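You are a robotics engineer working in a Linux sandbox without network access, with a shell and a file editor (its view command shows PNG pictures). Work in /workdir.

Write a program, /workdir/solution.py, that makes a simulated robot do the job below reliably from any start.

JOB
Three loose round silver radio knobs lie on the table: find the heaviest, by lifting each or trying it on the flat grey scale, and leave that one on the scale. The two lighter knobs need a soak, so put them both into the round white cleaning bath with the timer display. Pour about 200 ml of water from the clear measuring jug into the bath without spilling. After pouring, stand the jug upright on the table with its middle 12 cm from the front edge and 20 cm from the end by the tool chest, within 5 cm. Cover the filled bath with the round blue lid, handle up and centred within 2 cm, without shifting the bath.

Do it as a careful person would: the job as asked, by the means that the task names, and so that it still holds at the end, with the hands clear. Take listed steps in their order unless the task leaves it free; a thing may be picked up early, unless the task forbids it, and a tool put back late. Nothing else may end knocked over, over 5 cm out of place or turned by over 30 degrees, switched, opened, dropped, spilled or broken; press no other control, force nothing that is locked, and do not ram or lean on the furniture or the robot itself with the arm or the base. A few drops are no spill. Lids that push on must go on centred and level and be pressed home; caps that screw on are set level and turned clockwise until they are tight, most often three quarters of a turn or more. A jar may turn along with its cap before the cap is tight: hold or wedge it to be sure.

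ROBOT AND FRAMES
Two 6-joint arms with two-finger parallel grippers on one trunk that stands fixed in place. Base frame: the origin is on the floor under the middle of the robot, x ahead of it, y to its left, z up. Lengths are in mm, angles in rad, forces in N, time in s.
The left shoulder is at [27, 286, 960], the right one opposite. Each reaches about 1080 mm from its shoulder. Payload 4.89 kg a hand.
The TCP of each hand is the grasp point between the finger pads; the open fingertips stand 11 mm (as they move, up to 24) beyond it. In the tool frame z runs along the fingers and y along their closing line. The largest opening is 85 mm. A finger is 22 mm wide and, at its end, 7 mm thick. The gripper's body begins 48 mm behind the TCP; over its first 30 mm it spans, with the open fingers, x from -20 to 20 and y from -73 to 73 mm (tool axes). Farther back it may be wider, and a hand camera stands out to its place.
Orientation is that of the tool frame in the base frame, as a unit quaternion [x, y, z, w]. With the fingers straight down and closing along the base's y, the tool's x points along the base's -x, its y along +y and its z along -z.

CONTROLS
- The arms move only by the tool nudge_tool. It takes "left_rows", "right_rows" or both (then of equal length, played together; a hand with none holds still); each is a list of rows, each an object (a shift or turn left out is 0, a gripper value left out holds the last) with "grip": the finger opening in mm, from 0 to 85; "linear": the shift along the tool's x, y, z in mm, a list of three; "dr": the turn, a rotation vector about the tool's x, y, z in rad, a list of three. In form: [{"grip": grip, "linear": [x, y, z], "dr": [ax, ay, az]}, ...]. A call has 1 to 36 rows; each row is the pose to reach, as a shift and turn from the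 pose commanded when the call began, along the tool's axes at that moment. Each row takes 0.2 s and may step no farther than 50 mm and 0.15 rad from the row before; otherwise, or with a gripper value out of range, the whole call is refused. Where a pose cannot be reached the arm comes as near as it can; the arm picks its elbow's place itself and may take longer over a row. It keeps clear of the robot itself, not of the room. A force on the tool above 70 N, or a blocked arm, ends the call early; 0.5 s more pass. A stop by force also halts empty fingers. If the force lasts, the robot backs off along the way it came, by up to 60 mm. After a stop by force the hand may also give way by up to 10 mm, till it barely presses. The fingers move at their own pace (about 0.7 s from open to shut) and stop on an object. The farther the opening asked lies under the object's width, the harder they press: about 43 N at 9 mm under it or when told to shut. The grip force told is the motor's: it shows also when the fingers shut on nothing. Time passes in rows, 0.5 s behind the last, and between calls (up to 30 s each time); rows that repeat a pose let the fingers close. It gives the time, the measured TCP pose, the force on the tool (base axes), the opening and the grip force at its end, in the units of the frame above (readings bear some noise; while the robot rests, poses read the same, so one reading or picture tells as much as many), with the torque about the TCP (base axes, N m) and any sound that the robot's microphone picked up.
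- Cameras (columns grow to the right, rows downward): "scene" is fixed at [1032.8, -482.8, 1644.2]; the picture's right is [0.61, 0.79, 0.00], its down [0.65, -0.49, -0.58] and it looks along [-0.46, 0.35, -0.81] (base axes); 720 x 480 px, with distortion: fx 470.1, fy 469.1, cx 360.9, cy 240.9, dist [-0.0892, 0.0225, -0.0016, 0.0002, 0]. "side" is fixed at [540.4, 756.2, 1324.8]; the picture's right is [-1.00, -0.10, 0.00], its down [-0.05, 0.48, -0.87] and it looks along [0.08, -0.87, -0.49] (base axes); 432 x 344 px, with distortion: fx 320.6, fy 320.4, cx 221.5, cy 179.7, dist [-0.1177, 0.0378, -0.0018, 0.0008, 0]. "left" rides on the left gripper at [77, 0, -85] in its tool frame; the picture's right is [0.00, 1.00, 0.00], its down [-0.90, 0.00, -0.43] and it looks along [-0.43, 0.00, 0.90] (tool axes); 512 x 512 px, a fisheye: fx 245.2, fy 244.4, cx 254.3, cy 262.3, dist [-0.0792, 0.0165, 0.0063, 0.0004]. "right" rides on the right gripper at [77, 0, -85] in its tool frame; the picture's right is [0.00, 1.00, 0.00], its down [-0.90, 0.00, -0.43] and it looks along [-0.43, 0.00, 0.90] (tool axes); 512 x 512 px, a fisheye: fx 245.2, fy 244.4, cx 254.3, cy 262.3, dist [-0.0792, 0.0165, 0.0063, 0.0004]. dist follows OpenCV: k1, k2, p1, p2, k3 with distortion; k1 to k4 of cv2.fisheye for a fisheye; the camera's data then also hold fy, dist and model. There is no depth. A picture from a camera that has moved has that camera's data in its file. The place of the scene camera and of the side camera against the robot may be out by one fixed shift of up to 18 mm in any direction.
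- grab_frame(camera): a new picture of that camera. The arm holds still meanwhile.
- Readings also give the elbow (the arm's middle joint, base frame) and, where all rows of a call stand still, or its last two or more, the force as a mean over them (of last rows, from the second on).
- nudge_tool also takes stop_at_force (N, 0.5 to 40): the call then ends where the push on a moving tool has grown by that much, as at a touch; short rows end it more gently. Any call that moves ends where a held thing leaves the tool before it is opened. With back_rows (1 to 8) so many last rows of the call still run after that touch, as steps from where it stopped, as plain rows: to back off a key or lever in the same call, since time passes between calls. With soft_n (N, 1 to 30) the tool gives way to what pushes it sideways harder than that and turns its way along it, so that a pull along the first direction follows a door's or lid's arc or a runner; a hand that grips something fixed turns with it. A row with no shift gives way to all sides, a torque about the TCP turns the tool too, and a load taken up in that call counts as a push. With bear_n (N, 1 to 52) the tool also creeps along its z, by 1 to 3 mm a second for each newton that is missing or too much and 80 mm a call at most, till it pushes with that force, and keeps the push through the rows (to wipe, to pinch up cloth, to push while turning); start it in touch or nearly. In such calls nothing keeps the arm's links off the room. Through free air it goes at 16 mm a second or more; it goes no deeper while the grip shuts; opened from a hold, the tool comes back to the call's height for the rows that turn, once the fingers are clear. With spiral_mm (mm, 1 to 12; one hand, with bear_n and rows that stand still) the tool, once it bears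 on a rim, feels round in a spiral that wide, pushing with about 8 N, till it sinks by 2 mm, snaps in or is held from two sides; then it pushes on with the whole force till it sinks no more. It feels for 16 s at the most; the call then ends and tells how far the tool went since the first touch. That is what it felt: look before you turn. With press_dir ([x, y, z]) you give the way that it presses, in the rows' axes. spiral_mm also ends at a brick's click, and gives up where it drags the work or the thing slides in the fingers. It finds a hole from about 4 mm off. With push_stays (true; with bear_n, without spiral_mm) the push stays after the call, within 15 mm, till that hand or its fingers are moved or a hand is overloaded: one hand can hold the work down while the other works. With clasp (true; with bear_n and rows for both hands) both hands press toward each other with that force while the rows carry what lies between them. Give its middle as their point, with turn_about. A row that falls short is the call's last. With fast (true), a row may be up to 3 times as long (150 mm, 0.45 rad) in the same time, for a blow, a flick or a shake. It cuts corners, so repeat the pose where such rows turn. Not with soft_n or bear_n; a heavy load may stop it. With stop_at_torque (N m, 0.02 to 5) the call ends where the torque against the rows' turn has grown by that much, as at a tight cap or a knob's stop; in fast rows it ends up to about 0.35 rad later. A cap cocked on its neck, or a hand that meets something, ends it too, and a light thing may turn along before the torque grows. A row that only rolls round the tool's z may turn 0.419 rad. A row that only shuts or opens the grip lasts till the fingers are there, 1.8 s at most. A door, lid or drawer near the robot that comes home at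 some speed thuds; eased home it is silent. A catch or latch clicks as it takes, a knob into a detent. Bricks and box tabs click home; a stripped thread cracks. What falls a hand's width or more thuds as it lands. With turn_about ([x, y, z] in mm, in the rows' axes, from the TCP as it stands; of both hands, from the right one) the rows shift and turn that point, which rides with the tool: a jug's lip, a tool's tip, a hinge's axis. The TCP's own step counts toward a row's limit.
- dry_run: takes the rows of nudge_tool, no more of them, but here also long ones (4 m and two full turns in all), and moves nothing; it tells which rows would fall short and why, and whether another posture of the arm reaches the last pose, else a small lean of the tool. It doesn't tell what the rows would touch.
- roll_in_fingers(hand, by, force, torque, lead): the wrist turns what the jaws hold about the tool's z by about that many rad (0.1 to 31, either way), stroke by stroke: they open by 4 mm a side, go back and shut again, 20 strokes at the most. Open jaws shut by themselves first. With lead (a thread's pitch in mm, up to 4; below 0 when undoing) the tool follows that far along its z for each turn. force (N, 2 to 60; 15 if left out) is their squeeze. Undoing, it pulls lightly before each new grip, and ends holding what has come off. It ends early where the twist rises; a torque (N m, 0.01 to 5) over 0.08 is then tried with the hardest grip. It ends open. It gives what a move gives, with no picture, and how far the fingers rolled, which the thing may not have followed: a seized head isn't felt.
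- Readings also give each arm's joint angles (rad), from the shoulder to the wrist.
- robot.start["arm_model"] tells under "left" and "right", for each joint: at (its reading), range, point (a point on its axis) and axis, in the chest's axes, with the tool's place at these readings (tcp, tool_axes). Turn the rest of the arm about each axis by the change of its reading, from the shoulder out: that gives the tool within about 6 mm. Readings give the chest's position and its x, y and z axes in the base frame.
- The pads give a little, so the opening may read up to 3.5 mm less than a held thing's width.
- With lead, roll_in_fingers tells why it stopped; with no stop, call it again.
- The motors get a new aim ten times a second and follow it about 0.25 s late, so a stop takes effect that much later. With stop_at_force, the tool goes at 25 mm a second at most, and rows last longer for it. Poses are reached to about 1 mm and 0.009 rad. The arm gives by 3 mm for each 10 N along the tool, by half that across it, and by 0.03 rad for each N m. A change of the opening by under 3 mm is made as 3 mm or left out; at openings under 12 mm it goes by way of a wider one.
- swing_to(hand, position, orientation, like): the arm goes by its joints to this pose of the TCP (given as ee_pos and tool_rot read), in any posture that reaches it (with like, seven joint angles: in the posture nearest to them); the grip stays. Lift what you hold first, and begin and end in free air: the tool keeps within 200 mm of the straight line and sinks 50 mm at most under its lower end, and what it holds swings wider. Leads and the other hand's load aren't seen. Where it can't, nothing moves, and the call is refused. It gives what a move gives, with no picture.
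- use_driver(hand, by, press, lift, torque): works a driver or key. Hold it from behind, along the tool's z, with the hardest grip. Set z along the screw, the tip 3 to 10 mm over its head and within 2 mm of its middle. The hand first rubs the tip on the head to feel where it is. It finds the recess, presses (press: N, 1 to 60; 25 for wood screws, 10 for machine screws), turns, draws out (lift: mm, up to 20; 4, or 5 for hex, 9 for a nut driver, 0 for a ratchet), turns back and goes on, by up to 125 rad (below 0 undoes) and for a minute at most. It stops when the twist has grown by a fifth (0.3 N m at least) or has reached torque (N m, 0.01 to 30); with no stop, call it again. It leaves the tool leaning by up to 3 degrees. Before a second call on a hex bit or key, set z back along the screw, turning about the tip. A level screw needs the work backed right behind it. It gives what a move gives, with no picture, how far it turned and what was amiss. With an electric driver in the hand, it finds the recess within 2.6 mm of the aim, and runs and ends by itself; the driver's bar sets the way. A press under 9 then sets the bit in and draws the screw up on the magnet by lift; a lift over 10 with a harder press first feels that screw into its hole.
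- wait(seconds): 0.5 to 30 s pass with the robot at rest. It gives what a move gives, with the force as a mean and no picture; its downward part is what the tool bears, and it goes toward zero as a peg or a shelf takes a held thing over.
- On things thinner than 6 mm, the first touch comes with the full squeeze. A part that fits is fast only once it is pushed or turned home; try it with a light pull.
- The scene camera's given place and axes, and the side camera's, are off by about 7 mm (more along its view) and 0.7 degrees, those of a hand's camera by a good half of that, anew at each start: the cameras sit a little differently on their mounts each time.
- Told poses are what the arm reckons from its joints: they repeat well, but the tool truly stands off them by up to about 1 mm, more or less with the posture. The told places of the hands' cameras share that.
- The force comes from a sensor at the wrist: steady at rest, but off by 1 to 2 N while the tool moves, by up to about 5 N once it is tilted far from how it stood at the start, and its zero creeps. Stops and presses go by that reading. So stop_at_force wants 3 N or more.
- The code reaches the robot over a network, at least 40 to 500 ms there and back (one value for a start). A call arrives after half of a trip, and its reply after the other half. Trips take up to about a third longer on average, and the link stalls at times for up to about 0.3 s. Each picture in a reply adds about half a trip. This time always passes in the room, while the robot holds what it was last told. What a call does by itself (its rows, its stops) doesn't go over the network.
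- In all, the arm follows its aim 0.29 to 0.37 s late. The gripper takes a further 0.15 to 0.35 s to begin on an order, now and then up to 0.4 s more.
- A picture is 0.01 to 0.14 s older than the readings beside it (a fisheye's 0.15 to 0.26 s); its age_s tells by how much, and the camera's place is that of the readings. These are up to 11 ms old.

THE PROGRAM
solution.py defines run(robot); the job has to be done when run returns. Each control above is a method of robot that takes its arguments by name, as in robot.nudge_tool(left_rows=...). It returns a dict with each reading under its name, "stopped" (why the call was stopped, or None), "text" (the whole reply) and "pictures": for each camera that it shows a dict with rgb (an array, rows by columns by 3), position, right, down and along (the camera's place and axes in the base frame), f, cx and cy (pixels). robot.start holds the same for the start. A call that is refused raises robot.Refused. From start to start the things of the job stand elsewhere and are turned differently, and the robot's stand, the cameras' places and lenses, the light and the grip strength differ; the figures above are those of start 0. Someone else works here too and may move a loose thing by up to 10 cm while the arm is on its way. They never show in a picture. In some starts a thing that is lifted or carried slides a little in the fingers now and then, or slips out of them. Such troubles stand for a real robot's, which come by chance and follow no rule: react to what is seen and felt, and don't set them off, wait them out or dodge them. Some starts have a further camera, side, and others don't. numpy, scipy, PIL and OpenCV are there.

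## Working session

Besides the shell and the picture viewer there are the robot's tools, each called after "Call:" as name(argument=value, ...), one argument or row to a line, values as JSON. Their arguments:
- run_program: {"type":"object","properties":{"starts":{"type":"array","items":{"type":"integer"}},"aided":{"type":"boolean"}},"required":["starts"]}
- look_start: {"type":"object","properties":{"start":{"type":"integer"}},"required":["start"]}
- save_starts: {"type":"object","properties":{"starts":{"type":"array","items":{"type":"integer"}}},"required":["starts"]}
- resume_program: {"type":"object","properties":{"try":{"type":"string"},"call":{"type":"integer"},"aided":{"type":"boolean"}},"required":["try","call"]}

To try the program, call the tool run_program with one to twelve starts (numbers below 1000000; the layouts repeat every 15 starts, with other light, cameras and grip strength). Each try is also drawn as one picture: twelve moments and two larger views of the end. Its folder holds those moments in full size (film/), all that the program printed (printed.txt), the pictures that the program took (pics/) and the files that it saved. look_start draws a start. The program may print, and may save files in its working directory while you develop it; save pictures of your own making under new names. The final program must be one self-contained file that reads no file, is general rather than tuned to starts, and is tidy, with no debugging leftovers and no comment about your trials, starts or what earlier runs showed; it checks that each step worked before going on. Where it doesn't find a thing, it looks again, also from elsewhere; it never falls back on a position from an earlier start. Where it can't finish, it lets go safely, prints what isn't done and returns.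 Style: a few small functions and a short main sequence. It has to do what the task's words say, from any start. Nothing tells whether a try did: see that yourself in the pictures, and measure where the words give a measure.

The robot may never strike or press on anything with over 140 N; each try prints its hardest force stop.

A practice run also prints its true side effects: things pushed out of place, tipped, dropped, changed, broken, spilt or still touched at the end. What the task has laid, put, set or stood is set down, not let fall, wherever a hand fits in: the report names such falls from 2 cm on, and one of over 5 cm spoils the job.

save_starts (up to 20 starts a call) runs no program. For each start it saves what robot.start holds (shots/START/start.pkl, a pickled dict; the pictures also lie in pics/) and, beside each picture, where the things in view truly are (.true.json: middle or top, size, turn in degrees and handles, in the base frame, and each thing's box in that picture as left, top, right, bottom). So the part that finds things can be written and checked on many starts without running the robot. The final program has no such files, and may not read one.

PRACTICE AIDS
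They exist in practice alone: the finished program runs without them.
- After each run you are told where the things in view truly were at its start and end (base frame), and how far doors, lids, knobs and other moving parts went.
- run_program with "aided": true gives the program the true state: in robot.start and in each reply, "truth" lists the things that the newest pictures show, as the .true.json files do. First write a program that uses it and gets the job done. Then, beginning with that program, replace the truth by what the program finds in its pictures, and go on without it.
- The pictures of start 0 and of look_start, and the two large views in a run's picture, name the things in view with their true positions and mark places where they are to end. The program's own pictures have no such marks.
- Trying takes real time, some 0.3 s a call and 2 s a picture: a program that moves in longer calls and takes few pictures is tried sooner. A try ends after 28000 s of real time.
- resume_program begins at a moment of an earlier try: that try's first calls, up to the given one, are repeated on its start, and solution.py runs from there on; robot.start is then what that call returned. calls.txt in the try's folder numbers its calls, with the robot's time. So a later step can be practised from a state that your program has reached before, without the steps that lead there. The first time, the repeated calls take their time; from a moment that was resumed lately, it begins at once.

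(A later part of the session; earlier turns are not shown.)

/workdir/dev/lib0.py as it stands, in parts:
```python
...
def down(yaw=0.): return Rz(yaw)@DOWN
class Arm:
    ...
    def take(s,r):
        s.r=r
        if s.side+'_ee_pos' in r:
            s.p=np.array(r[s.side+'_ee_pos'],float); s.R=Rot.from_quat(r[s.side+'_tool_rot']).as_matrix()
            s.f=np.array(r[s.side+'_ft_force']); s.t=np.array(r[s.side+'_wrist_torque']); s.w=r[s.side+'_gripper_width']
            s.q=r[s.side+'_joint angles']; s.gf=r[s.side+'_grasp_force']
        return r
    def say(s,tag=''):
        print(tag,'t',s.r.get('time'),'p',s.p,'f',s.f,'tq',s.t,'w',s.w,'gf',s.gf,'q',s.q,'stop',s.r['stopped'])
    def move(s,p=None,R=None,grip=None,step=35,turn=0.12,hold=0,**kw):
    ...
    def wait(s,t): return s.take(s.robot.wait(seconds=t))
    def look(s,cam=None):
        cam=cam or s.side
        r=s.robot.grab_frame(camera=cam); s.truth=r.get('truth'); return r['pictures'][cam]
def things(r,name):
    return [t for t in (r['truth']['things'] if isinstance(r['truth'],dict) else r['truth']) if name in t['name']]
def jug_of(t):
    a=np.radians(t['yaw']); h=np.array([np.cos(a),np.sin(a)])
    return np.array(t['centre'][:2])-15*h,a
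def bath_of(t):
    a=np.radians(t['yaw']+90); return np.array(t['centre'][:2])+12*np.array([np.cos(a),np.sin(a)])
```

```bash
cd /workdir; ls runs/002_start2 runs/002_start2/pics; cut -c1-330 runs/002_start2/printed.txt | head -150; head -20 runs/002_start2/calls.txt
```

```text
runs/002_start2:
calls.txt
film
film.png
pics
printed.txt
solution.py

runs/002_start2/pics:
000_left.json
000_left.png
000_right.json
000_right.png
000_scene.json
000_scene.png
000_side.json
000_side.png
003_right.json
003_right.png
006_right.json
006_right.png
008_right.json
008_right.png
010_right.json
010_right.png
013_right.json
013_right.png
015_right.json
015_right.png
019_right.json
019_right.png
028_right.json
028_right.png
041_right.json
041_right.png
053_right.json
053_right.png
062_right.json
062_right.png
075_right.json
075_right.png
088_right.json
088_right.png
097_right.json
097_right.png
109_right.json
109_right.png
<class '__main__.Robot'> ['Refused', 'start']
[{'name': 'pulled tuning knob', 'centre': [676.0, 116.0, 749.0], 'size': [41.0, 41.0, 19.0], 'yaw': 69.0, 'tilt': 0, 'foot_top_z': [740.0, 759.0]}, {'name': 'parts scale pan', 'top': [513.0, 270.0, 758.0], 'size': [146.0, 140.0], 'yaw': -90.0}, {'name': 'pulled tone knob', 'centre': [653.0, 12.0, 749.0], 'size': [29.0, 29.0, 19.
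L t 2.8 p [ 449.6  480.3 1149.7] f [ 1.4 -0.9  0.2] tq [0.16 0.21 0.02] w 85.3 gf 0.0 q [-0.503, -0.288, 0.0, 1.798, 1.508, 1.567, -0.503] stop None
time: 2.8
left_ee_pos: [449.6, 480.3, 1149.7]
left_tool_rot: [0.0, 1.0, -0.002, 0.001]
left_ft_force: [1.4, -0.9, 0.2]
left_wrist_torque: [0.16, 0.21, 0.02]
left_gripper_width: 85.3
left_grasp_force: 0.0
left_joint angles: [-0.503, -0.288, 0.0, 1.798, 1.508, 1.567, -0.503]
left_elbow: [-42.0, 355.9, 1366.8]
right_ee_pos: [522.8, -202.8, 1185.5]
right_tool_rot: [0.0, 1.0, 0.0, 0.0]
right_ft_force: [-0.1, 0.1, 0.4]
right_wrist_torque: [-0.02, 0.01, 0.0]
right_gripper_width: 85.3
right_grasp_force: 0.1
right_joint angles: [0.173, 0.009, 0.0, 1.454, 1.463, 1.571, 0.175]
right_elbow: [62.1, -412.1, 1385.0]
left joints allow a turn about the tool's z of: [2.443, -3.491]
chest position: [0.2, -0.0, 960.0]
chest axes: [[1.0, 0.0001, 0.0], [-0.0001, 1.0, -0.0001], [0.0, 0.0001, 1.0]]
[]
view t 4.1 p [ 520.3 -149.8 1100.1] f [-0.1 -0.2 -0.2] tq [ 0.03 -0.02  0.02] w 85.3 gf 0.0 q [0.278, 0.063, 0.0, 1.614, 1.677, 1.573, 0.279] stop None
view t 5.8 p [ 558.2 -202.  1000.1] f [-0.7  0.   0.3] tq [ 0.   -0.11  0.06] w 85.3 gf 0.1 q [0.162, 0.141, 0.0, 1.789, 1.932, 1.571, 0.164] stop None
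view t 7.2 p [ 557.5 -202.3  929.6] f [-0.2 -0.1  0.3] tq [ 0.03 -0.03  0.02] w 85.3 gf 0.1 q [0.164, 0.216, 0.0, 1.901, 2.115, 1.571, 0.164] stop None
view t 8.9 p [557.8 -83.  950.2] f [ 0.  -0.3 -0.1] tq [0.04 0.01 0.01] w 85.3 gf 0.1 q [0.368, 0.319, 0.0, 1.703, 2.023, 1.567, 0.363] stop None
view t 12.3 p [894.2 -96.2 950.8] f [-0.4 -0.5  0.1] tq [ 0.04 -0.08  0.02] w 85.3 gf 0.1 q [0.218, 1.264, 0.0, 0.04, 1.309, 1.567, 0.22] stop None
view t 13.3 p [895.1 -97.2 949.6] f [-0.5 -0.3 -0.5] tq [ 0.04 -0.08  0.02] w 85.3 gf 0.0 q [0.218, 1.272, 0.0, 0.023, 1.302, 1.566, 0.218] stop None
empty t 20.2 p [675.9 116.  830.1] f [-0.7 -1.   0.4] tq [ 0.15 -0.11  0.03] w 70.5 gf 0.0 q [0.55, 0.93, 0.0, 1.011, 1.937, 1.566, 0.543] stop None
empty t 22.7 p [675.9 116.  830.1] f [-0.6 -0.8  0.2] tq [ 0.12 -0.1   0.03] w 70.5 gf 0.0 q [0.55, 0.93, 0.0, 1.011, 1.937, 1.566, 0.543] stop None
empty t 25.3 p [675.9 116.  830.1] f [-0.8 -1.   0.4] tq [ 0.14 -0.12  0.03] w 70.5 gf 0.2 q [0.55, 0.93, 0.0, 1.011, 1.937, 1.566, 0.543] stop None
time: 25.3
left_ee_pos: [449.8, 480.1, 1149.6]
left_tool_rot: [0.0, 1.0, 0.0, 0.0]
left_ft_force: [0.4, -0.7, -0.4]
left_mean force: [-0.02, -0.61, -0.24]
left_wrist_torque: [0.09, 0.07, 0.03]
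left_gripper_width: 85.3
left_grasp_force: 0.1
left_joint angles: [-0.499, -0.288, 0.0, 1.796, 1.51, 1.571, -0.501]
left_elbow: [-41.9, 356.0, 1368.1]
right_ee_pos: [675.9, 116.0, 830.1]
right_tool_rot: [-0.004, 1.0, 0.001, -0.003]
right_ft_force: [-0.8, -1.0, 0.4]
right_mean force: [-0.61, -0.99, 0.15]
right_wrist_torque: [0.14, -0.12, 0.03]
right_gripper_width: 70.5
right_grasp_force: 0.2
right_joint angles: [0.55, 0.93, 0.0, 1.011, 1.937, 1.566, 0.543]
right_elbow: [346.9, -236.1, 1214.0]
chest position: [0.2, -0.1, 960.0]
chest axes: [[1.0, 0.0, 0.0], [0.0, 1.0, 0.0], [0.0, 0.0, 1.0]]
down t 26.9 p [676.4 119.2 773.1] f [-0.8  3.6 14.1] tq [0.62 0.06 0.04] w 72.1 gf 6.6 q [0.552, 0.991, 0.0, 1.052, 2.058, 1.562, 0.55] stop None
grip t 32.8 p [676.1 116.  767.9] f [-0.8 -0.5  6.9] tq [ 0.06 -0.11  0.04] w 25.7 gf 29.9 q [0.55, 0.997, 0.0, 1.054, 2.056, 1.569, 0.55] stop None
held t 36.7 p [676.2 116.4 827.2] f [-0.3 -0.9 -0.3] tq [ 0.12 -0.04  0.  ] w 25.7 gf 29.8 q [0.553, 0.937, 0.0, 1.004, 1.934, 1.574, 0.552] stop None
held t 39.4 p [676.2 116.4 827.2] f [-0.6 -0.8 -0.1] tq [ 0.11 -0.08  0.  ] w 25.7 gf 29.8 q [0.553, 0.937, 0.0, 1.004, 1.934, 1.574, 0.552] stop None
held t 42.0 p [676.2 116.4 827.2] f [-0.3 -1.2 -0.3] tq [ 0.15 -0.05  0.  ] w 25.7 gf 30.0 q [0.553, 0.937, 0.0, 1.004, 1.934, 1.574, 0.552] stop None
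touch t 47.3 p [513.  269.9 781.9] f [-0.1 -0.3  1. ] tq [0.02 0.03 0.04] w 25.7 gf 30.0 q [0.827, 1.002, 0.0, 1.004, 2.009, 1.573, 0.827] stop stopped in row 7 (right hand): the force on the tool changed by as much as was asked; the commanded pose now lies on the row's line, as far along as the tool got
time: 47.3
left_ee_pos: [449.8, 480.1, 1149.7]
left_tool_rot: [0.0, 1.0, 0.0, 0.0]
left_ft_force: [0.3, -0.5, -0.2]
left_wrist_torque: [0.08, 0.05, -0.01]
left_gripper_width: 85.3
left_grasp_force: 0.0
left_joint angles: [-0.499, -0.288, 0.0, 1.796, 1.51, 1.571, -0.501]
left_elbow: [-41.9, 356.0, 1368.1]
right_ee_pos: [513.0, 269.9, 781.9]
right_tool_rot: [0.0, 1.0, 0.001, 0.002]
right_ft_force: [-0.1, -0.3, 1.0]
right_wrist_torque: [0.02, 0.03, 0.04]
right_gripper_width: 25.7
right_grasp_force: 30.0
right_joint angles: [0.827, 1.002, 0.0, 1.004, 2.009, 1.573, 0.827]
right_elbow: [297.2, -152.0, 1188.9]
right joints allow a turn about the tool's z of: [2.094, -3.84]
chest position: [0.2, -0.1, 960.0]
chest axes: [[1.0, 0.0, 0.0], [0.0, 1.0, 0.0], [0.0, 0.0, 1.0]]
stopped in row 7 (right hand): the force on the tool changed by as much as was asked; the commanded pose now lies on the row's line, as far along as the tool got
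[{'name': 'pulled tuning knob', 'centre': [678.0, 129.0, 750.0], 'size': [41.0, 41.0, 19.0], 'yaw': 62.0, 'tilt': 0, 'foot_top_z': [740.0, 759.0]}, {'name': 'parts scale pan', 'top': [513.0, 270.0, 758.0], 'size': [146.0, 140.0], 'yaw': -90.0}, {'name': 'pulled tone knob', 'centre': [653.0, 12.0, 749.0], 'size': [29.0, 29.0, 19.
grip t 55.2 p [512.7 269.7 782.8] f [-0.2 -0.9  0.1] tq [ 0.11 -0.03  0.01] w 0.0 gf 33.7 q [0.827, 1.004, 0.0, 0.998, 2.0, 1.573, 0.827] stop None
empty t 70.0 p [653.6  11.9 830.8] f [ 0.  -0.6  0. ] tq [0.08 0.   0.03] w 70.5 gf 0.1 q [0.447, 0.738, 0.0, 1.374, 2.11, 1.573, 0.445] stop None
empty t 72.5 p [653.6  11.9 830.8] f [-0.5 -0.6  0.1] tq [ 0.08 -0.06  0.02] w 70.5 gf 0.0 q [0.447, 0.738, 0.0, 1.374, 2.11, 1.573, 0.445] stop None
empty t 75.1 p [653.6  11.9 830.8] f [-0.6 -0.2  0.1] tq [ 0.03 -0.08  0.02] w 70.5 gf 0.1 q [0.447, 0.738, 0.0, 1.374, 2.11, 1.573, 0.445] stop None
time: 75.1
left_ee_pos: [449.8, 480.0, 1149.7]
left_tool_rot: [0.0, 1.0, 0.0, 0.0]
left_ft_force: [0.7, -0.1, 0.3]
left_mean force: [0.7, -0.13, 0.28]
left_wrist_torque: [0.02, 0.12, 0.01]
left_gripper_width: 85.3
left_grasp_force: 0.0
left_joint angles: [-0.499, -0.288, 0.0, 1.796, 1.51, 1.571, -0.501]
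left_elbow: [-41.9, 356.0, 1368.1]
right_ee_pos: [653.6, 11.9, 830.8]
right_tool_rot: [0.0, 1.0, -0.001, 0.0]
right_ft_force: [-0.6, -0.2, 0.1]
right_mean force: [-0.35, -0.3, 0.15]
right_wrist_torque: [0.03, -0.08, 0.02]
right_gripper_width: 70.5
right_grasp_force: 0.1
right_joint angles: [0.447, 0.738, 0.0, 1.374, 2.11, 1.573, 0.445]
right_elbow: [315.1, -290.0, 1275.3]
chest position: [-0.0, 0.1, 960.1]
chest axes: [[1.0, 0.0, 0.0], [0.0, 1.0, 0.0], [0.0, 0.0, 1.0]]
down t 76.6 p [652.4  11.9 764.5] f [ 0.2 -0.8 -0.6] tq [0.09 0.03 0.04] w 70.5 gf 0.0 q [0.447, 0.826, 0.0, 1.408, 2.234, 1.573, 0.447] stop None
grip t 78.8 p [652.3  11.8 764.4] f [ 0.2 -0.7  0.1] tq [0.07 0.02 0.03] w 28.4 gf 41.8 q [0.447, 0.826, 0.0, 1.408, 2.234, 1.573, 0.447] stop None
held t 82.6 p [652.9  12.3 830. ] f [-0.2 -0.5 -0.5] tq [ 0.07 -0.04 -0.02] w 28.4 gf 41.9 q [0.447, 0.738, 0.0, 1.375, 2.112, 1.573, 0.447] stop None
held t 85.2 p [652.8  12.3 830. ] f [-0.4 -0.1 -0.1] tq [ 0.02 -0.07 -0.01] w 28.4 gf 41.7 q [0.447, 0.738, 0.0, 1.375, 2.112, 1.573, 0.447] stop None
held t 87.7 p [652.8  12.3 830. ] f [-0.4 -0.2 -0.2] tq [ 0.04 -0.07 -0.01] w 28.4 gf 41.5 q [0.447, 0.738, 0.0, 1.375, 2.112, 1.573, 0.447] stop None
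touch t 93.1 p [513.  269.9 783.9] f [ 0.  -0.5  0.3] tq [ 0.06 -0.04  0.04] w 28.1 gf 42.1 q [0.827, 1.0, 0.0, 1.0, 2.002, 1.569, 0.827] stop stopped in row 6 (right hand): the force on the tool changed by as much as was asked; the commanded pose now lies on the row's line, as far along as the tool got
time: 93.1
left_ee_pos: [449.9, 480.0, 1149.7]
left_tool_rot: [0.0, 1.0, 0.0, 0.0]
left_ft_force: [0.5, 0.1, 0.3]
left_wrist_torque: [-0.02, 0.09, 0.01]
left_gripper_width: 85.3
left_grasp_force: 0.1
left_joint angles: [-0.499, -0.288, 0.0, 1.796, 1.51, 1.571, -0.501]
left_elbow: [-41.9, 356.0, 1368.1]
right_ee_pos: [513.0, 269.9, 783.9]
right_tool_rot: [0.0, 1.0, 0.001, 0.0]
right_ft_force: [0.0, -0.5, 0.3]
right_wrist_torque: [0.06, -0.04, 0.04]
right_gripper_width: 28.1
right_grasp_force: 42.1
right_joint angles: [0.827, 1.0, 0.0, 1.0, 2.002, 1.569, 0.827]
right_elbow: [297.0, -152.1, 1189.0]
right joints allow a turn about the tool's z of: [2.094, -3.84]
chest position: [-0.0, 0.1, 960.1]
chest axes: [[1.0, 0.0, 0.0], [0.0, 1.0, 0.0], [0.0, 0.0, 1.0]]
stopped in row 6 (right hand): the force on the tool changed by as much as was asked; the commanded pose now lies on the row's line, as far along as the tool got
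[{'name': 'pulled tuning knob', 'centre': [679.0, 131.0, 750.0], 'size': [41.0, 41.0, 19.0], 'yaw': 62.0, 'tilt': 0, 'foot_top_z': [740.0, 759.0]}, {'name': 'parts scale pan', 'top': [513.0, 270.0, 758.0], 'size': [146.0, 140.0], 'yaw': -90.0}, {'name': 'pulled tone knob', 'centre': [513.0, 270.0, 767.0], 'size': [29.0, 29.0, 19
grip t 101.0 p [512.9 270.2 782.4] f [-0.2 -0.7  0.2] tq [0.08 0.   0.04] w 28.4 gf 42.4 q [0.826, 1.002, 0.0, 1.002, 2.005, 1.566, 0.826] stop None
empty t 115.1 p [ 612.4 -104.1  830.4] f [-0.4 -0.4  0.3] tq [ 0.05 -0.06  0.04] w 69.9 gf 0.1 q [0.307, 0.546, 0.0, 1.717, 2.262, 1.571, 0.307] stop None
empty t 117.7 p [ 612.4 -104.1  830.4] f [-0.3 -0.6  0.3] tq [ 0.08 -0.05  0.04] w 69.9 gf 0.1 q [0.307, 0.546, 0.0, 1.717, 2.262, 1.571, 0.307] stop None
empty t 120.2 p [ 612.4 -104.1  830.4] f [-0.1 -0.7  0.1] tq [ 0.1  -0.01  0.04] w 69.9 gf 0.1 q [0.307, 0.546, 0.0, 1.717, 2.262, 1.571, 0.307] stop None
time: 120.2
left_ee_pos: [449.8, 480.0, 1149.7]
left_tool_rot: [0.0, 1.0, 0.0, 0.0]
left_ft_force: [0.0, 0.1, 0.1]
left_mean force: [0.07, -0.02, 0.14]
left_wrist_torque: [-0.03, 0.02, 0.02]
left_gripper_width: 85.3
left_grasp_force: 0.0
left_joint angles: [-0.499, -0.288, 0.0, 1.796, 1.51, 1.571, -0.501]
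left_elbow: [-41.9, 356.0, 1368.1]
right_ee_pos: [612.4, -104.1, 830.4]
1 2.8 s nudge_tool
2 4.1 s nudge_tool
3 4.2 s grab_frame
4 5.8 s nudge_tool
5 5.8 s grab_frame
6 7.2 s nudge_tool
7 7.3 s grab_frame
8 8.9 s nudge_tool
9 8.9 s grab_frame
10 12.3 s nudge_tool
11 12.3 s grab_frame
12 13.3 s nudge_tool
13 13.4 s grab_frame
14 16.0 s nudge_tool
15 17.5 s nudge_tool
16 17.6 s grab_frame
17 20.2 s wait
18 22.7 s wait
19 25.3 s wait
20 26.9 s nudge_tool
```

View /workdir/runs/002_start2/film.png

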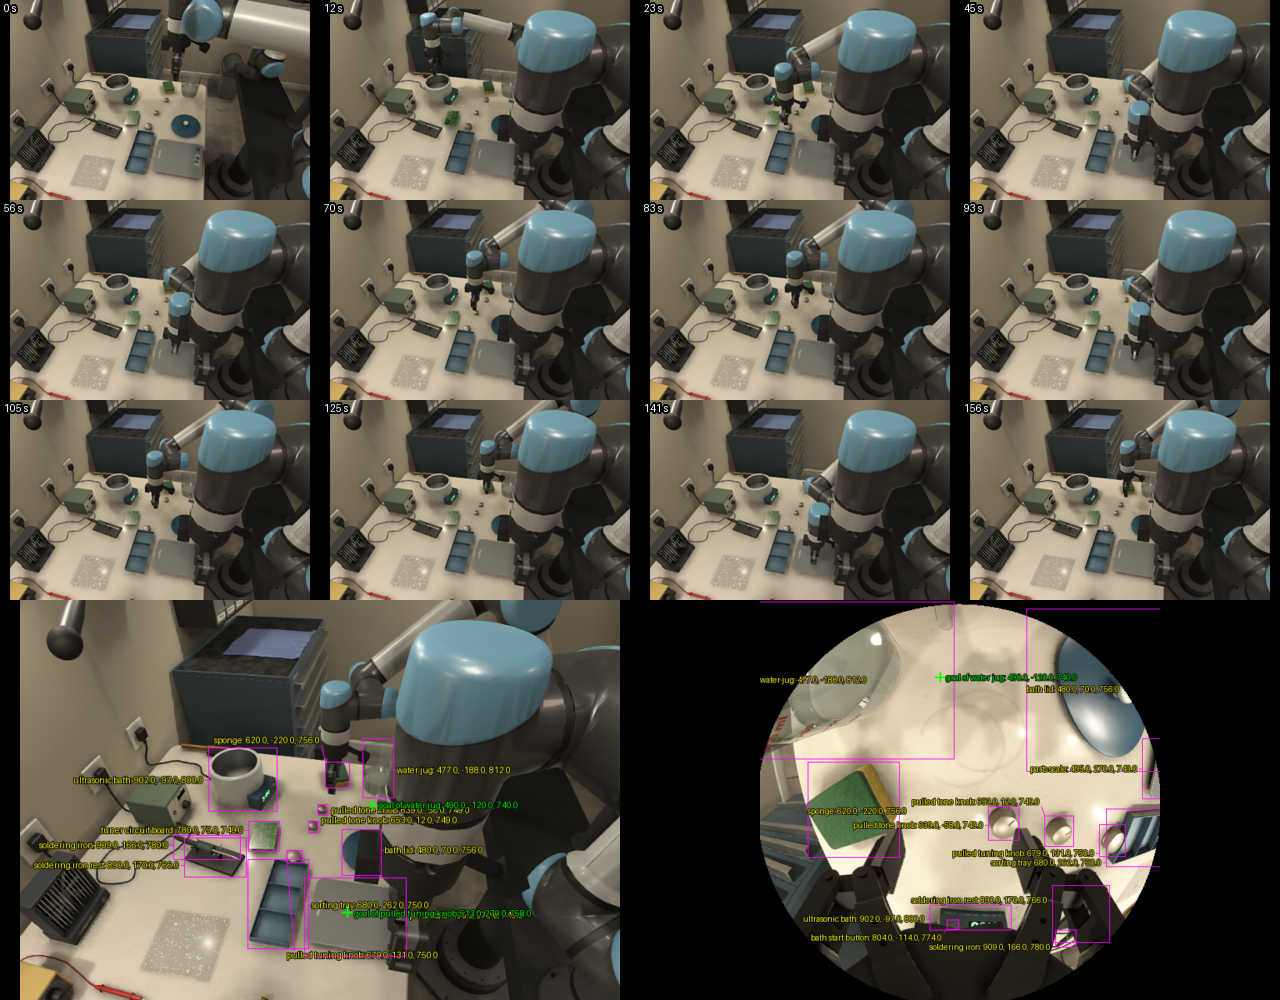

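```bash
cd /workdir; cat > dev/mont.py <<'E'
import sys,cv2,numpy as np
def mont(files,out,cols=3,scale=1.):
    ims=[cv2.imread(f) if isinstance(f,str) else f for f in files]
    h=max(i.shape[0] for i in ims); w=max(i.shape[1] for i in ims)
    ims=[cv2.copyMakeBorder(i,0,h-i.shape[0],0,w-i.shape[1],cv2.BORDER_CONSTANT) for i in ims]
    while len(ims)%cols: ims.append(np.zeros_like(ims[0]))
    m=np.vstack([np.hstack(ims[i:i+cols]) for i in range(0,len(ims),cols)])
    if scale!=1: m=cv2.resize(m,None,fx=scale,fy=scale,interpolation=cv2.INTER_AREA if scale<1 else cv2.INTER_CUBIC)
    cv2.imwrite(out,m)
if __name__=='__main__':
    mont(sys.argv[4:],sys.argv[1],int(sys.argv[2]),float(sys.argv[3]))
E
P=runs/002_start2/pics; python3 dev/mont.py dev/m.png 3 1 $P/003*.png $P/006*.png $P/008*.png $P/010*.png $P/013*.png $P/019*.png; python3 dev/mont.py dev/m2.png 3 1 $P/028*.png $P/053*.png $P/062*.png $P/075*.png $P/088*.png $P/109*.png; grep -E "^(down|grip|held|touch)" runs/002_start2/printed.txt | tail -7 | cut -c1-150
```

```text
down t 121.8 p [ 613.1 -104.2  765.5] f [ 0.3 -0.5  0.2] tq [0.06 0.06 0.03] w 69.9 gf 0.2 q [0.307, 0.654, 0.0, 1.747, 2.4, 1.571, 0.307] stop None
grip t 123.7 p [ 613.1 -104.2  765.4] f [-0.4 -0.8  0.3] tq [ 0.1  -0.06  0.03] w 0.0 gf 32.9 q [0.307, 0.654, 0.0, 1.747, 2.4, 1.571, 0.307] stop Non
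held t 127.5 p [ 612.7 -103.6  829.5] f [ 0.1 -0.7 -0.5] tq [0.09 0.01 0.  ] w 0.0 gf 33.6 q [0.307, 0.55, 0.0, 1.716, 2.264, 1.571, 0.309] stop None
held t 130.1 p [ 612.7 -103.6  829.5] f [ 0.5 -0.5 -0.3] tq [0.06 0.05 0.01] w 0.0 gf 33.2 q [0.307, 0.55, 0.0, 1.716, 2.264, 1.571, 0.309] stop None
held t 132.7 p [ 612.7 -103.6  829.5] f [ 0.3 -0.6 -0.5] tq [0.08 0.02 0.02] w 0.0 gf 33.3 q [0.307, 0.55, 0.0, 1.716, 2.264, 1.571, 0.309] stop None
touch t 139.0 p [513.6 270.2 781.5] f [-0.5 -1.1  0.9] tq [ 0.16 -0.14  0.02] w 0.0 gf 32.8 q [0.826, 1.004, 0.0, 1.0, 2.005, 1.566, 0.826] stop stopp
grip t 147.0 p [513.2 270.2 783.3] f [-0.2 -0.7  0.1] tq [ 0.1  -0.04  0.03] w 0.0 gf 32.3 q [0.827, 1.002, 0.0, 1.004, 2.009, 1.576, 0.826] stop None
```

View /workdir/dev/m.png

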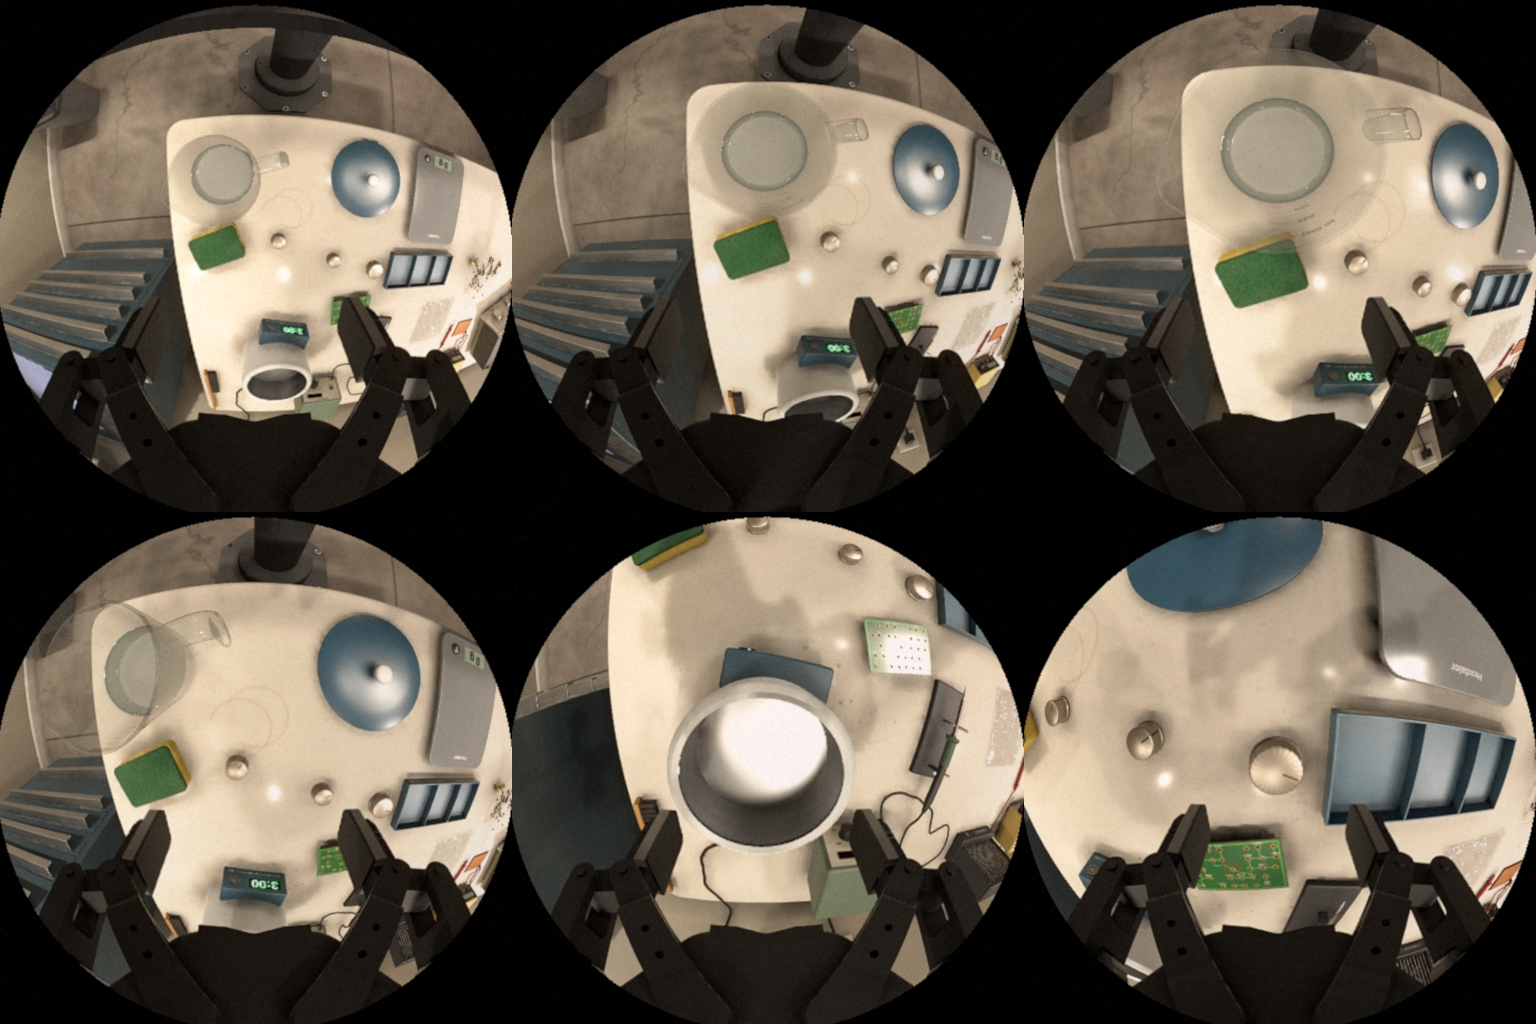

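View /workdir/dev/m2.png

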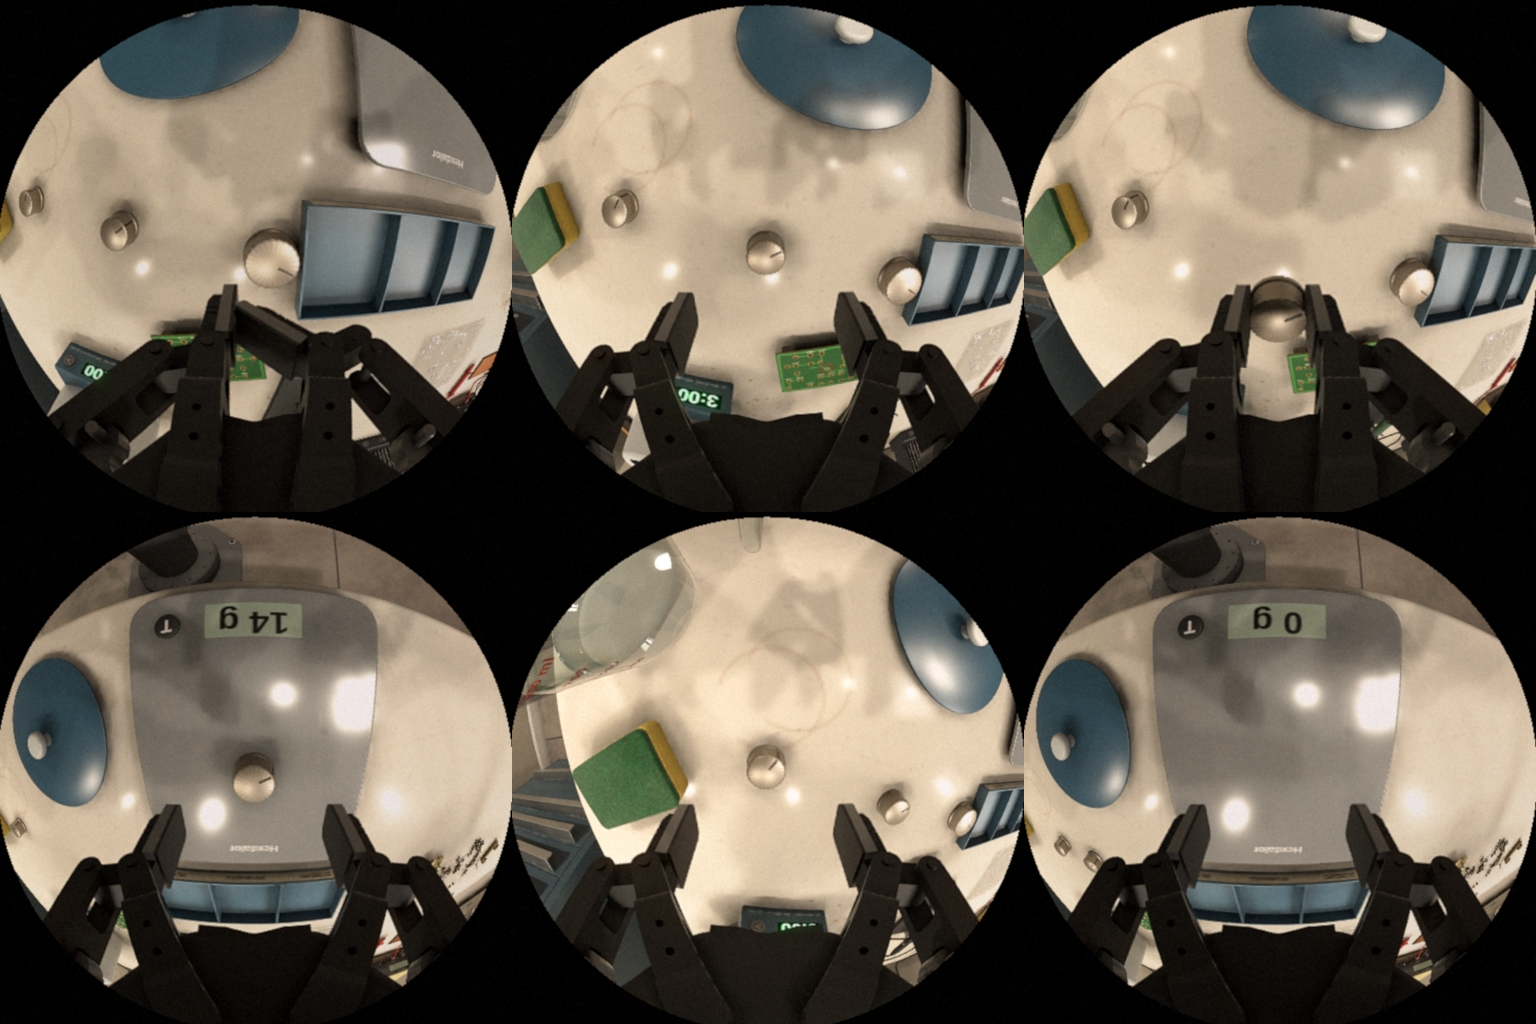

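View /workdir/dev/m.png

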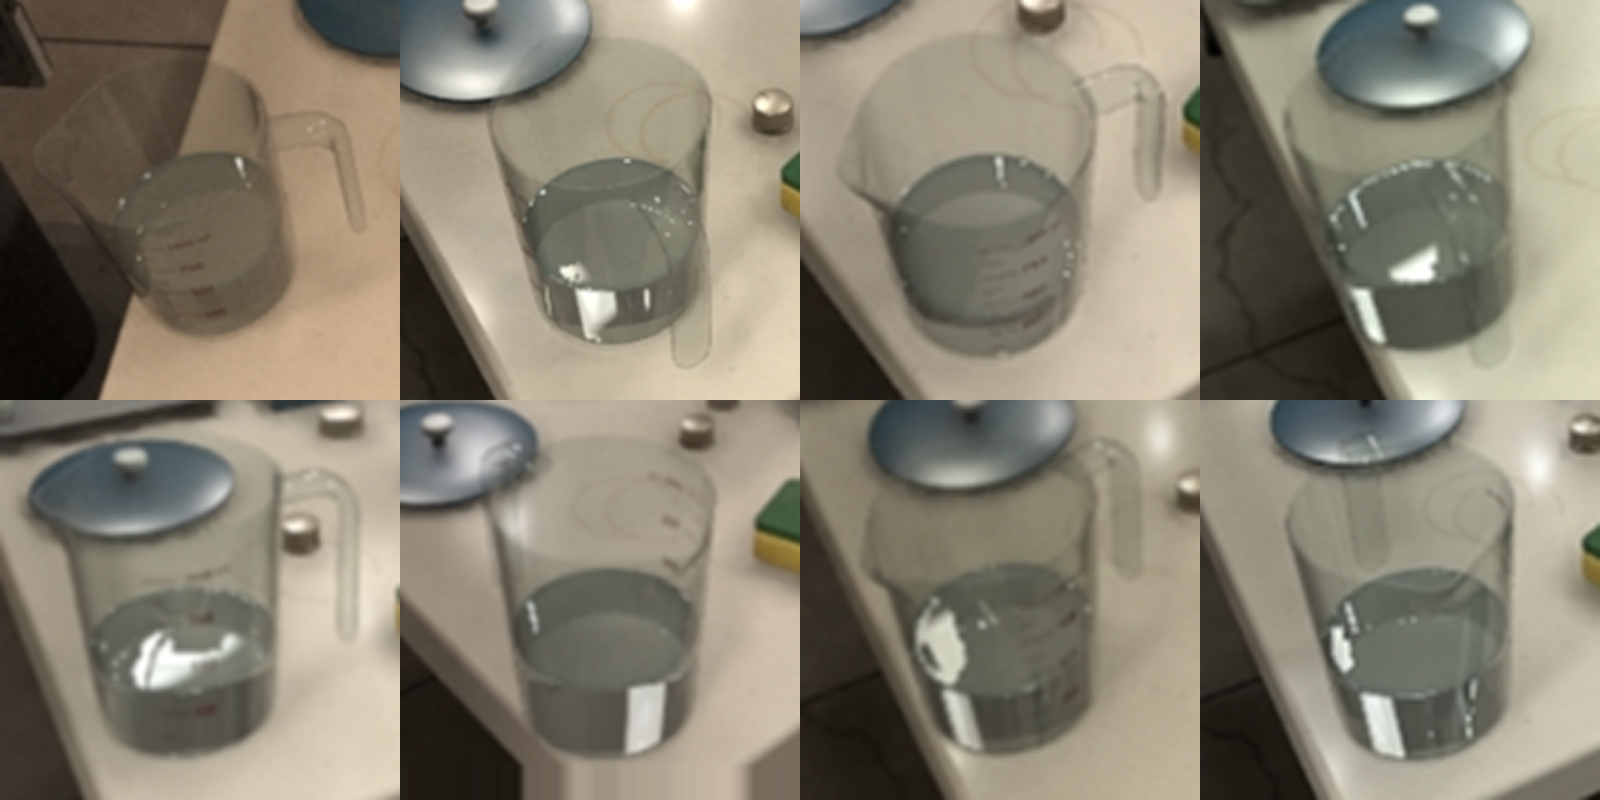

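```bash
cd /workdir; cat >> dev/lib0.py <<'E'
def look_pose(cam,target,flip=False):
    """tool pose putting the camera at cam, looking at target; camera on top of the hand"""
    cam=np.array(cam,float); a=np.array(target,float)-cam; a/=np.linalg.norm(a)
    r=np.cross(a,[0,0,1.]); r/=np.linalg.norm(r)
    if flip: r=-r
    d=np.cross(a,r)
    Rc=np.array([[0,1,0],[-.9026,0,-.4305],[-.4305,0,.9026]]).T
    R=np.array([r,d,a]).T@Rc.T
    return cam-R@[77,0,-85],R
E
cat > dev/e2.py <<'E'
def run(robot):
    R=Arm(robot,'right'); L=Arm(robot,'left')
    st=robot.start
    L.move([450,480,1150],down())
    jug,ja=jug_of(things(st,'jug')[0]); bath=bath_of(things(st,'ultrasonic')[0])
    pan=np.array(things(st,'pan')[0]['top']); lid=things(st,'bath lid')[0]['centre']
    print(jug,ja,bath)
    J=np.array([*jug,815.])
    R.move([jug[0]+77,jug[1],1050],down()); R.look()
    R.move([jug[0]+77,jug[1],940],down()); R.look()
    R.move([jug[0]+77+90,jug[1],940],down()); R.look()
    R.move([jug[0]+77+90,jug[1],1050],down())
    R.move([jug[0]+30,jug[1]-200,1000],down(np.pi/2)); R.look()
    for dz in (200,120,50):
        p,Q=look_pose(J+[30,-230,dz],J+[30,0,-30],True); R.move(p,Q); R.say('v'); R.look()
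    R.move([jug[0]+30,jug[1]-200,1050],down(np.pi/2))
    R.move([bath[0]-100,bath[1],1000],down()); R.look()
    R.move([bath[0]+50,bath[1],950],down()); R.look()
    R.move([bath[0],bath[1],920],down(),grip=30); R.look()
    R.move([bath[0],bath[1],850],down()); R.look(); R.look('scene')
    R.move([bath[0],bath[1],760],down(),step=3,stop_at_force=4); R.say('bath floor'); R.look(); R.look('scene'); R.look('side')
    R.move([bath[0],bath[1],980],down())
    R.move([lid[0]+150,lid[1],980],down(),grip=85)
    R.move([lid[0]+77,lid[1],850],down()); R.look()
    R.move([lid[0]-40,lid[1],820],down()); R.look()
    R.move([pan[0],pan[1],830],down(),grip=0); R.look()
    R.move([pan[0],pan[1],787],down())
    R.move([pan[0],pan[1],775],down(),step=1,stop_at_force=4); R.say('touch'); R.look()
    for i in range(10):
        R.take(robot.nudge_tool(right_rows=[{'linear':[0,0,.35]}]*3)); R.say('press'); print(R.r['right_mean force']); R.look()
    R.move([pan[0],pan[1],830],down())
    for i in range(60):
        R.wait(1); print(R.r['time'],R.r['right_mean force'],R.r['left_mean force'],R.t)
E
cat dev/lib0.py dev/e2.py > solution.py
```

```text
(no output)
```

Call:
run_program(
  starts=[13],
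  aided=true,
)

```text
start 13: the program ran to its end; ended at 155 s after 122 calls; force stops 0; side effects: none; picture: runs/003_start13/film.png
truly, at the start (base frame, mm): pulled tuning knob middle [672.0, 49.0, 749.0], turned 52.0 degrees; parts scale pan top [513.0, 220.0, 758.0], turned -90.0 degrees; pulled tone knob middle [692.0, -66.0, 749.0], turned 122.0 degrees; ultrasonic bath middle [800.0, -224.0, 800.0], turned -71.0 degrees; pulled tone knob middle [565.0, -112.0, 749.0], turned -61.0 degrees; water jug middle [450.0, -254.0, 812.0], turned -12.0 degrees; table end top [480.0, -180.0, 740.0], turned -90.0 degrees; bath lid middle [480.0, 20.0, 756.0], turned -90.0 degrees; parts scale tare button middle [409.0, 165.0, 759.0], slid to -0.0 (shut 0.0, open 2.0); sponge middle [620.0, -270.0, 756.0]
truly, at the end (base frame, mm): pulled tuning knob middle [672.0, 49.0, 749.0], turned 52.0 degrees; parts scale pan top [513.0, 220.0, 758.0], turned -90.0 degrees; pulled tone knob middle [692.0, -66.0, 749.0], turned 122.0 degrees; ultrasonic bath middle [800.0, -224.0, 800.0], turned -71.0 degrees; pulled tone knob middle [565.0, -112.0, 749.0], turned -61.0 degrees; water jug middle [450.0, -254.0, 812.0], turned -12.0 degrees; table end top [480.0, -180.0, 740.0], turned -90.0 degrees; bath lid middle [480.0, 20.0, 756.0], turned -90.0 degrees; parts scale middle [495.0, 220.0, 749.0], turned -90.0 degrees; parts scale tare button middle [409.0, 165.0, 759.0], slid to -0.0 (shut 0.0, open 2.0); sorting tray middle [678.0, 215.0, 750.0], turned -90.0 degrees; dial cord pulley middle [647.0, 465.0, 756.0], turned to 0.0 degrees (shut 0.0, open 360.0); three pulley bracket middle [655.0, 462.0, 753.0], turned -90.0 degrees; tuner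 circuit board middle [780.0, 25.0, 749.0], turned -82.0 degrees; snapped dial cord middle [697.0, 504.0, 751.0]; snapped dial cord middle [750.0, 502.0, 748.0]
truly, parts that move: parts scale tare button slides from 0 (shut) to 2 (open) mm: -0 at the start, -0 to -0 on the way, -0 at the end; bath start button slides from 0 (shut) to 2 (open) mm: -0 at the start, -0 to -0 on the way, -0 at the end; dial cord pulley turns from 0 (shut) to 360 (open) degrees: 0 at the start, 0 to 0 on the way, 0 at the end; soldering station heat knob turns from 0 (shut) to 270 (open) degrees: 0 at the start, 0 to 0 on the way, 0 at the end; soldering station power button slides from 0 (shut) to 2 (open) mm: -0 at the start, -0 to -0 on the way, -0 at the end; dial cord pulley turns from 0 (shut) to 360 (open) degrees: 0 at the start, 0 to 0 on the way, 0 at the end; dial cord pulley turns from 0 (shut) to 360 (open) degrees: -0 at the start, -0 to -0 on the way, -0 at the end; dial cord pulley turns from 0 (shut) to 360 (open) degrees: -0 at the start, -0 to -0 on the way, -0 at the end
] [-0.32, 0.35, 0.24] [0.09 0.04 0.  ]
96.2 [0.37, -0.54, -0.24] [-0.33, 0.36, 0.22] [0.08 0.03 0.  ]
97.8 [0.35, -0.54, -0.22] [-0.3, 0.35, 0.24] [0.11 0.04 0.  ]
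99.3 [0.34, -0.52, -0.24] [-0.32, 0.33, 0.21] [0.09 0.04 0.  ]
100.9 [0.34, -0.52, -0.25] [-0.31, 0.31, 0.24] [0.07 0.03 0.  ]
102.5 [0.34, -0.54, -0.22] [-0.3, 0.34, 0.21] [0.05 0.02 0.01]
104.0 [0.31, -0.54, -0.25] [-0.32, 0.36, 0.19] [0.1  0.04 0.  ]
105.6 [0.32, -0.54, -0.21] [-0.32, 0.37, 0.19] [0.09 0.06 0.  ]
107.1 [0.3, -0.52, -0.22] [-0.27, 0.34, 0.19] [0.11 0.02 0.  ]
108.7 [0.3, -0.48, -0.21] [-0.31, 0.34, 0.19] [0.08 0.03 0.  ]
110.2 [0.3, -0.48, -0.21] [-0.25, 0.35, 0.18] [0.09 0.06 0.  ]
111.8 [0.28, -0.52, -0.2] [-0.29, 0.3, 0.17] [0.11 0.07 0.  ]
113.4 [0.27, -0.5, -0.15] [-0.25, 0.34, 0.17] [0.06 0.03 0.  ]
114.9 [0.24, -0.5, -0.11] [-0.26, 0.31, 0.19] [0.09 0.03 0.  ]
116.5 [0.28, -0.5, -0.09] [-0.29, 0.31, 0.16] [0.11 0.05 0.  ]
118.0 [0.3, -0.51, -0.09] [-0.25, 0.3, 0.2] [0.14 0.04 0.  ]
119.6 [0.28, -0.51, -0.11] [-0.3, 0.3, 0.17] [0.09 0.06 0.01]
121.2 [0.27, -0.52, -0.13] [-0.27, 0.31, 0.15] [0.1  0.05 0.01]
122.7 [0.28, -0.53, -0.1] [-0.27, 0.33, 0.15] [0.1  0.02 0.01]
124.3 [0.26, -0.51, -0.1] [-0.25, 0.33, 0.15] [0.06 0.02 0.  ]
125.8 [0.28, -0.52, -0.09] [-0.25, 0.34, 0.15] [0.1  0.05 0.01]
127.4 [0.3, -0.54, -0.07] [-0.24, 0.33, 0.13] [0.08 0.02 0.  ]
128.9 [0.28, -0.58, -0.08] [-0.25, 0.31, 0.12] [0.14 0.03 0.  ]
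130.5 [0.27, -0.63, -0.05] [-0.24, 0.35, 0.15] [0.12 0.   0.01]
132.1 [0.27, -0.67, -0.03] [-0.23, 0.32, 0.18] [0.1  0.03 0.  ]
133.6 [0.24, -0.69, -0.06] [-0.25, 0.35, 0.21] [ 0.14 -0.01  0.  ]
135.2 [0.27, -0.71, -0.07] [-0.21, 0.35, 0.17] [0.12 0.06 0.  ]
136.7 [0.28, -0.71, -0.05] [-0.23, 0.35, 0.15] [0.12 0.02 0.  ]
138.3 [0.3, -0.71, -0.02] [-0.26, 0.33, 0.19] [0.11 0.03 0.01]
139.8 [0.28, -0.74, -0.03] [-0.21, 0.38, 0.17] [0.14 0.05 0.01]
141.4 [0.3, -0.72, 0.0] [-0.23, 0.36, 0.15] [0.14 0.03 0.  ]
143.0 [0.25, -0.74, 0.0] [-0.23, 0.36, 0.17] [0.14 0.02 0.  ]
144.5 [0.26, -0.73, 0.04] [-0.26, 0.36, 0.18] [0.15 0.06 0.01]
146.1 [0.28, -0.74, 0.05] [-0.26, 0.37, 0.17] [0.13 0.03 0.  ]
147.6 [0.28, -0.76, 0.08] [-0.23, 0.36, 0.17] [0.14 0.03 0.01]
149.2 [0.29, -0.78, 0.1] [-0.23, 0.38, 0.19] [0.1  0.03 0.  ]
150.8 [0.29, -0.78, 0.06] [-0.25, 0.37, 0.16] [0.13 0.02 0.  ]
152.3 [0.3, -0.77, 0.06] [-0.25, 0.39, 0.2] [0.13 0.05 0.  ]
153.9 [0.27, -0.81, 0.04] [-0.23, 0.39, 0.18] [0.14 0.03 0.  ]
155.4 [0.31, -0.83, 0.03] [-0.23, 0.37, 0.16] [0.12 0.01 0.  ]
```

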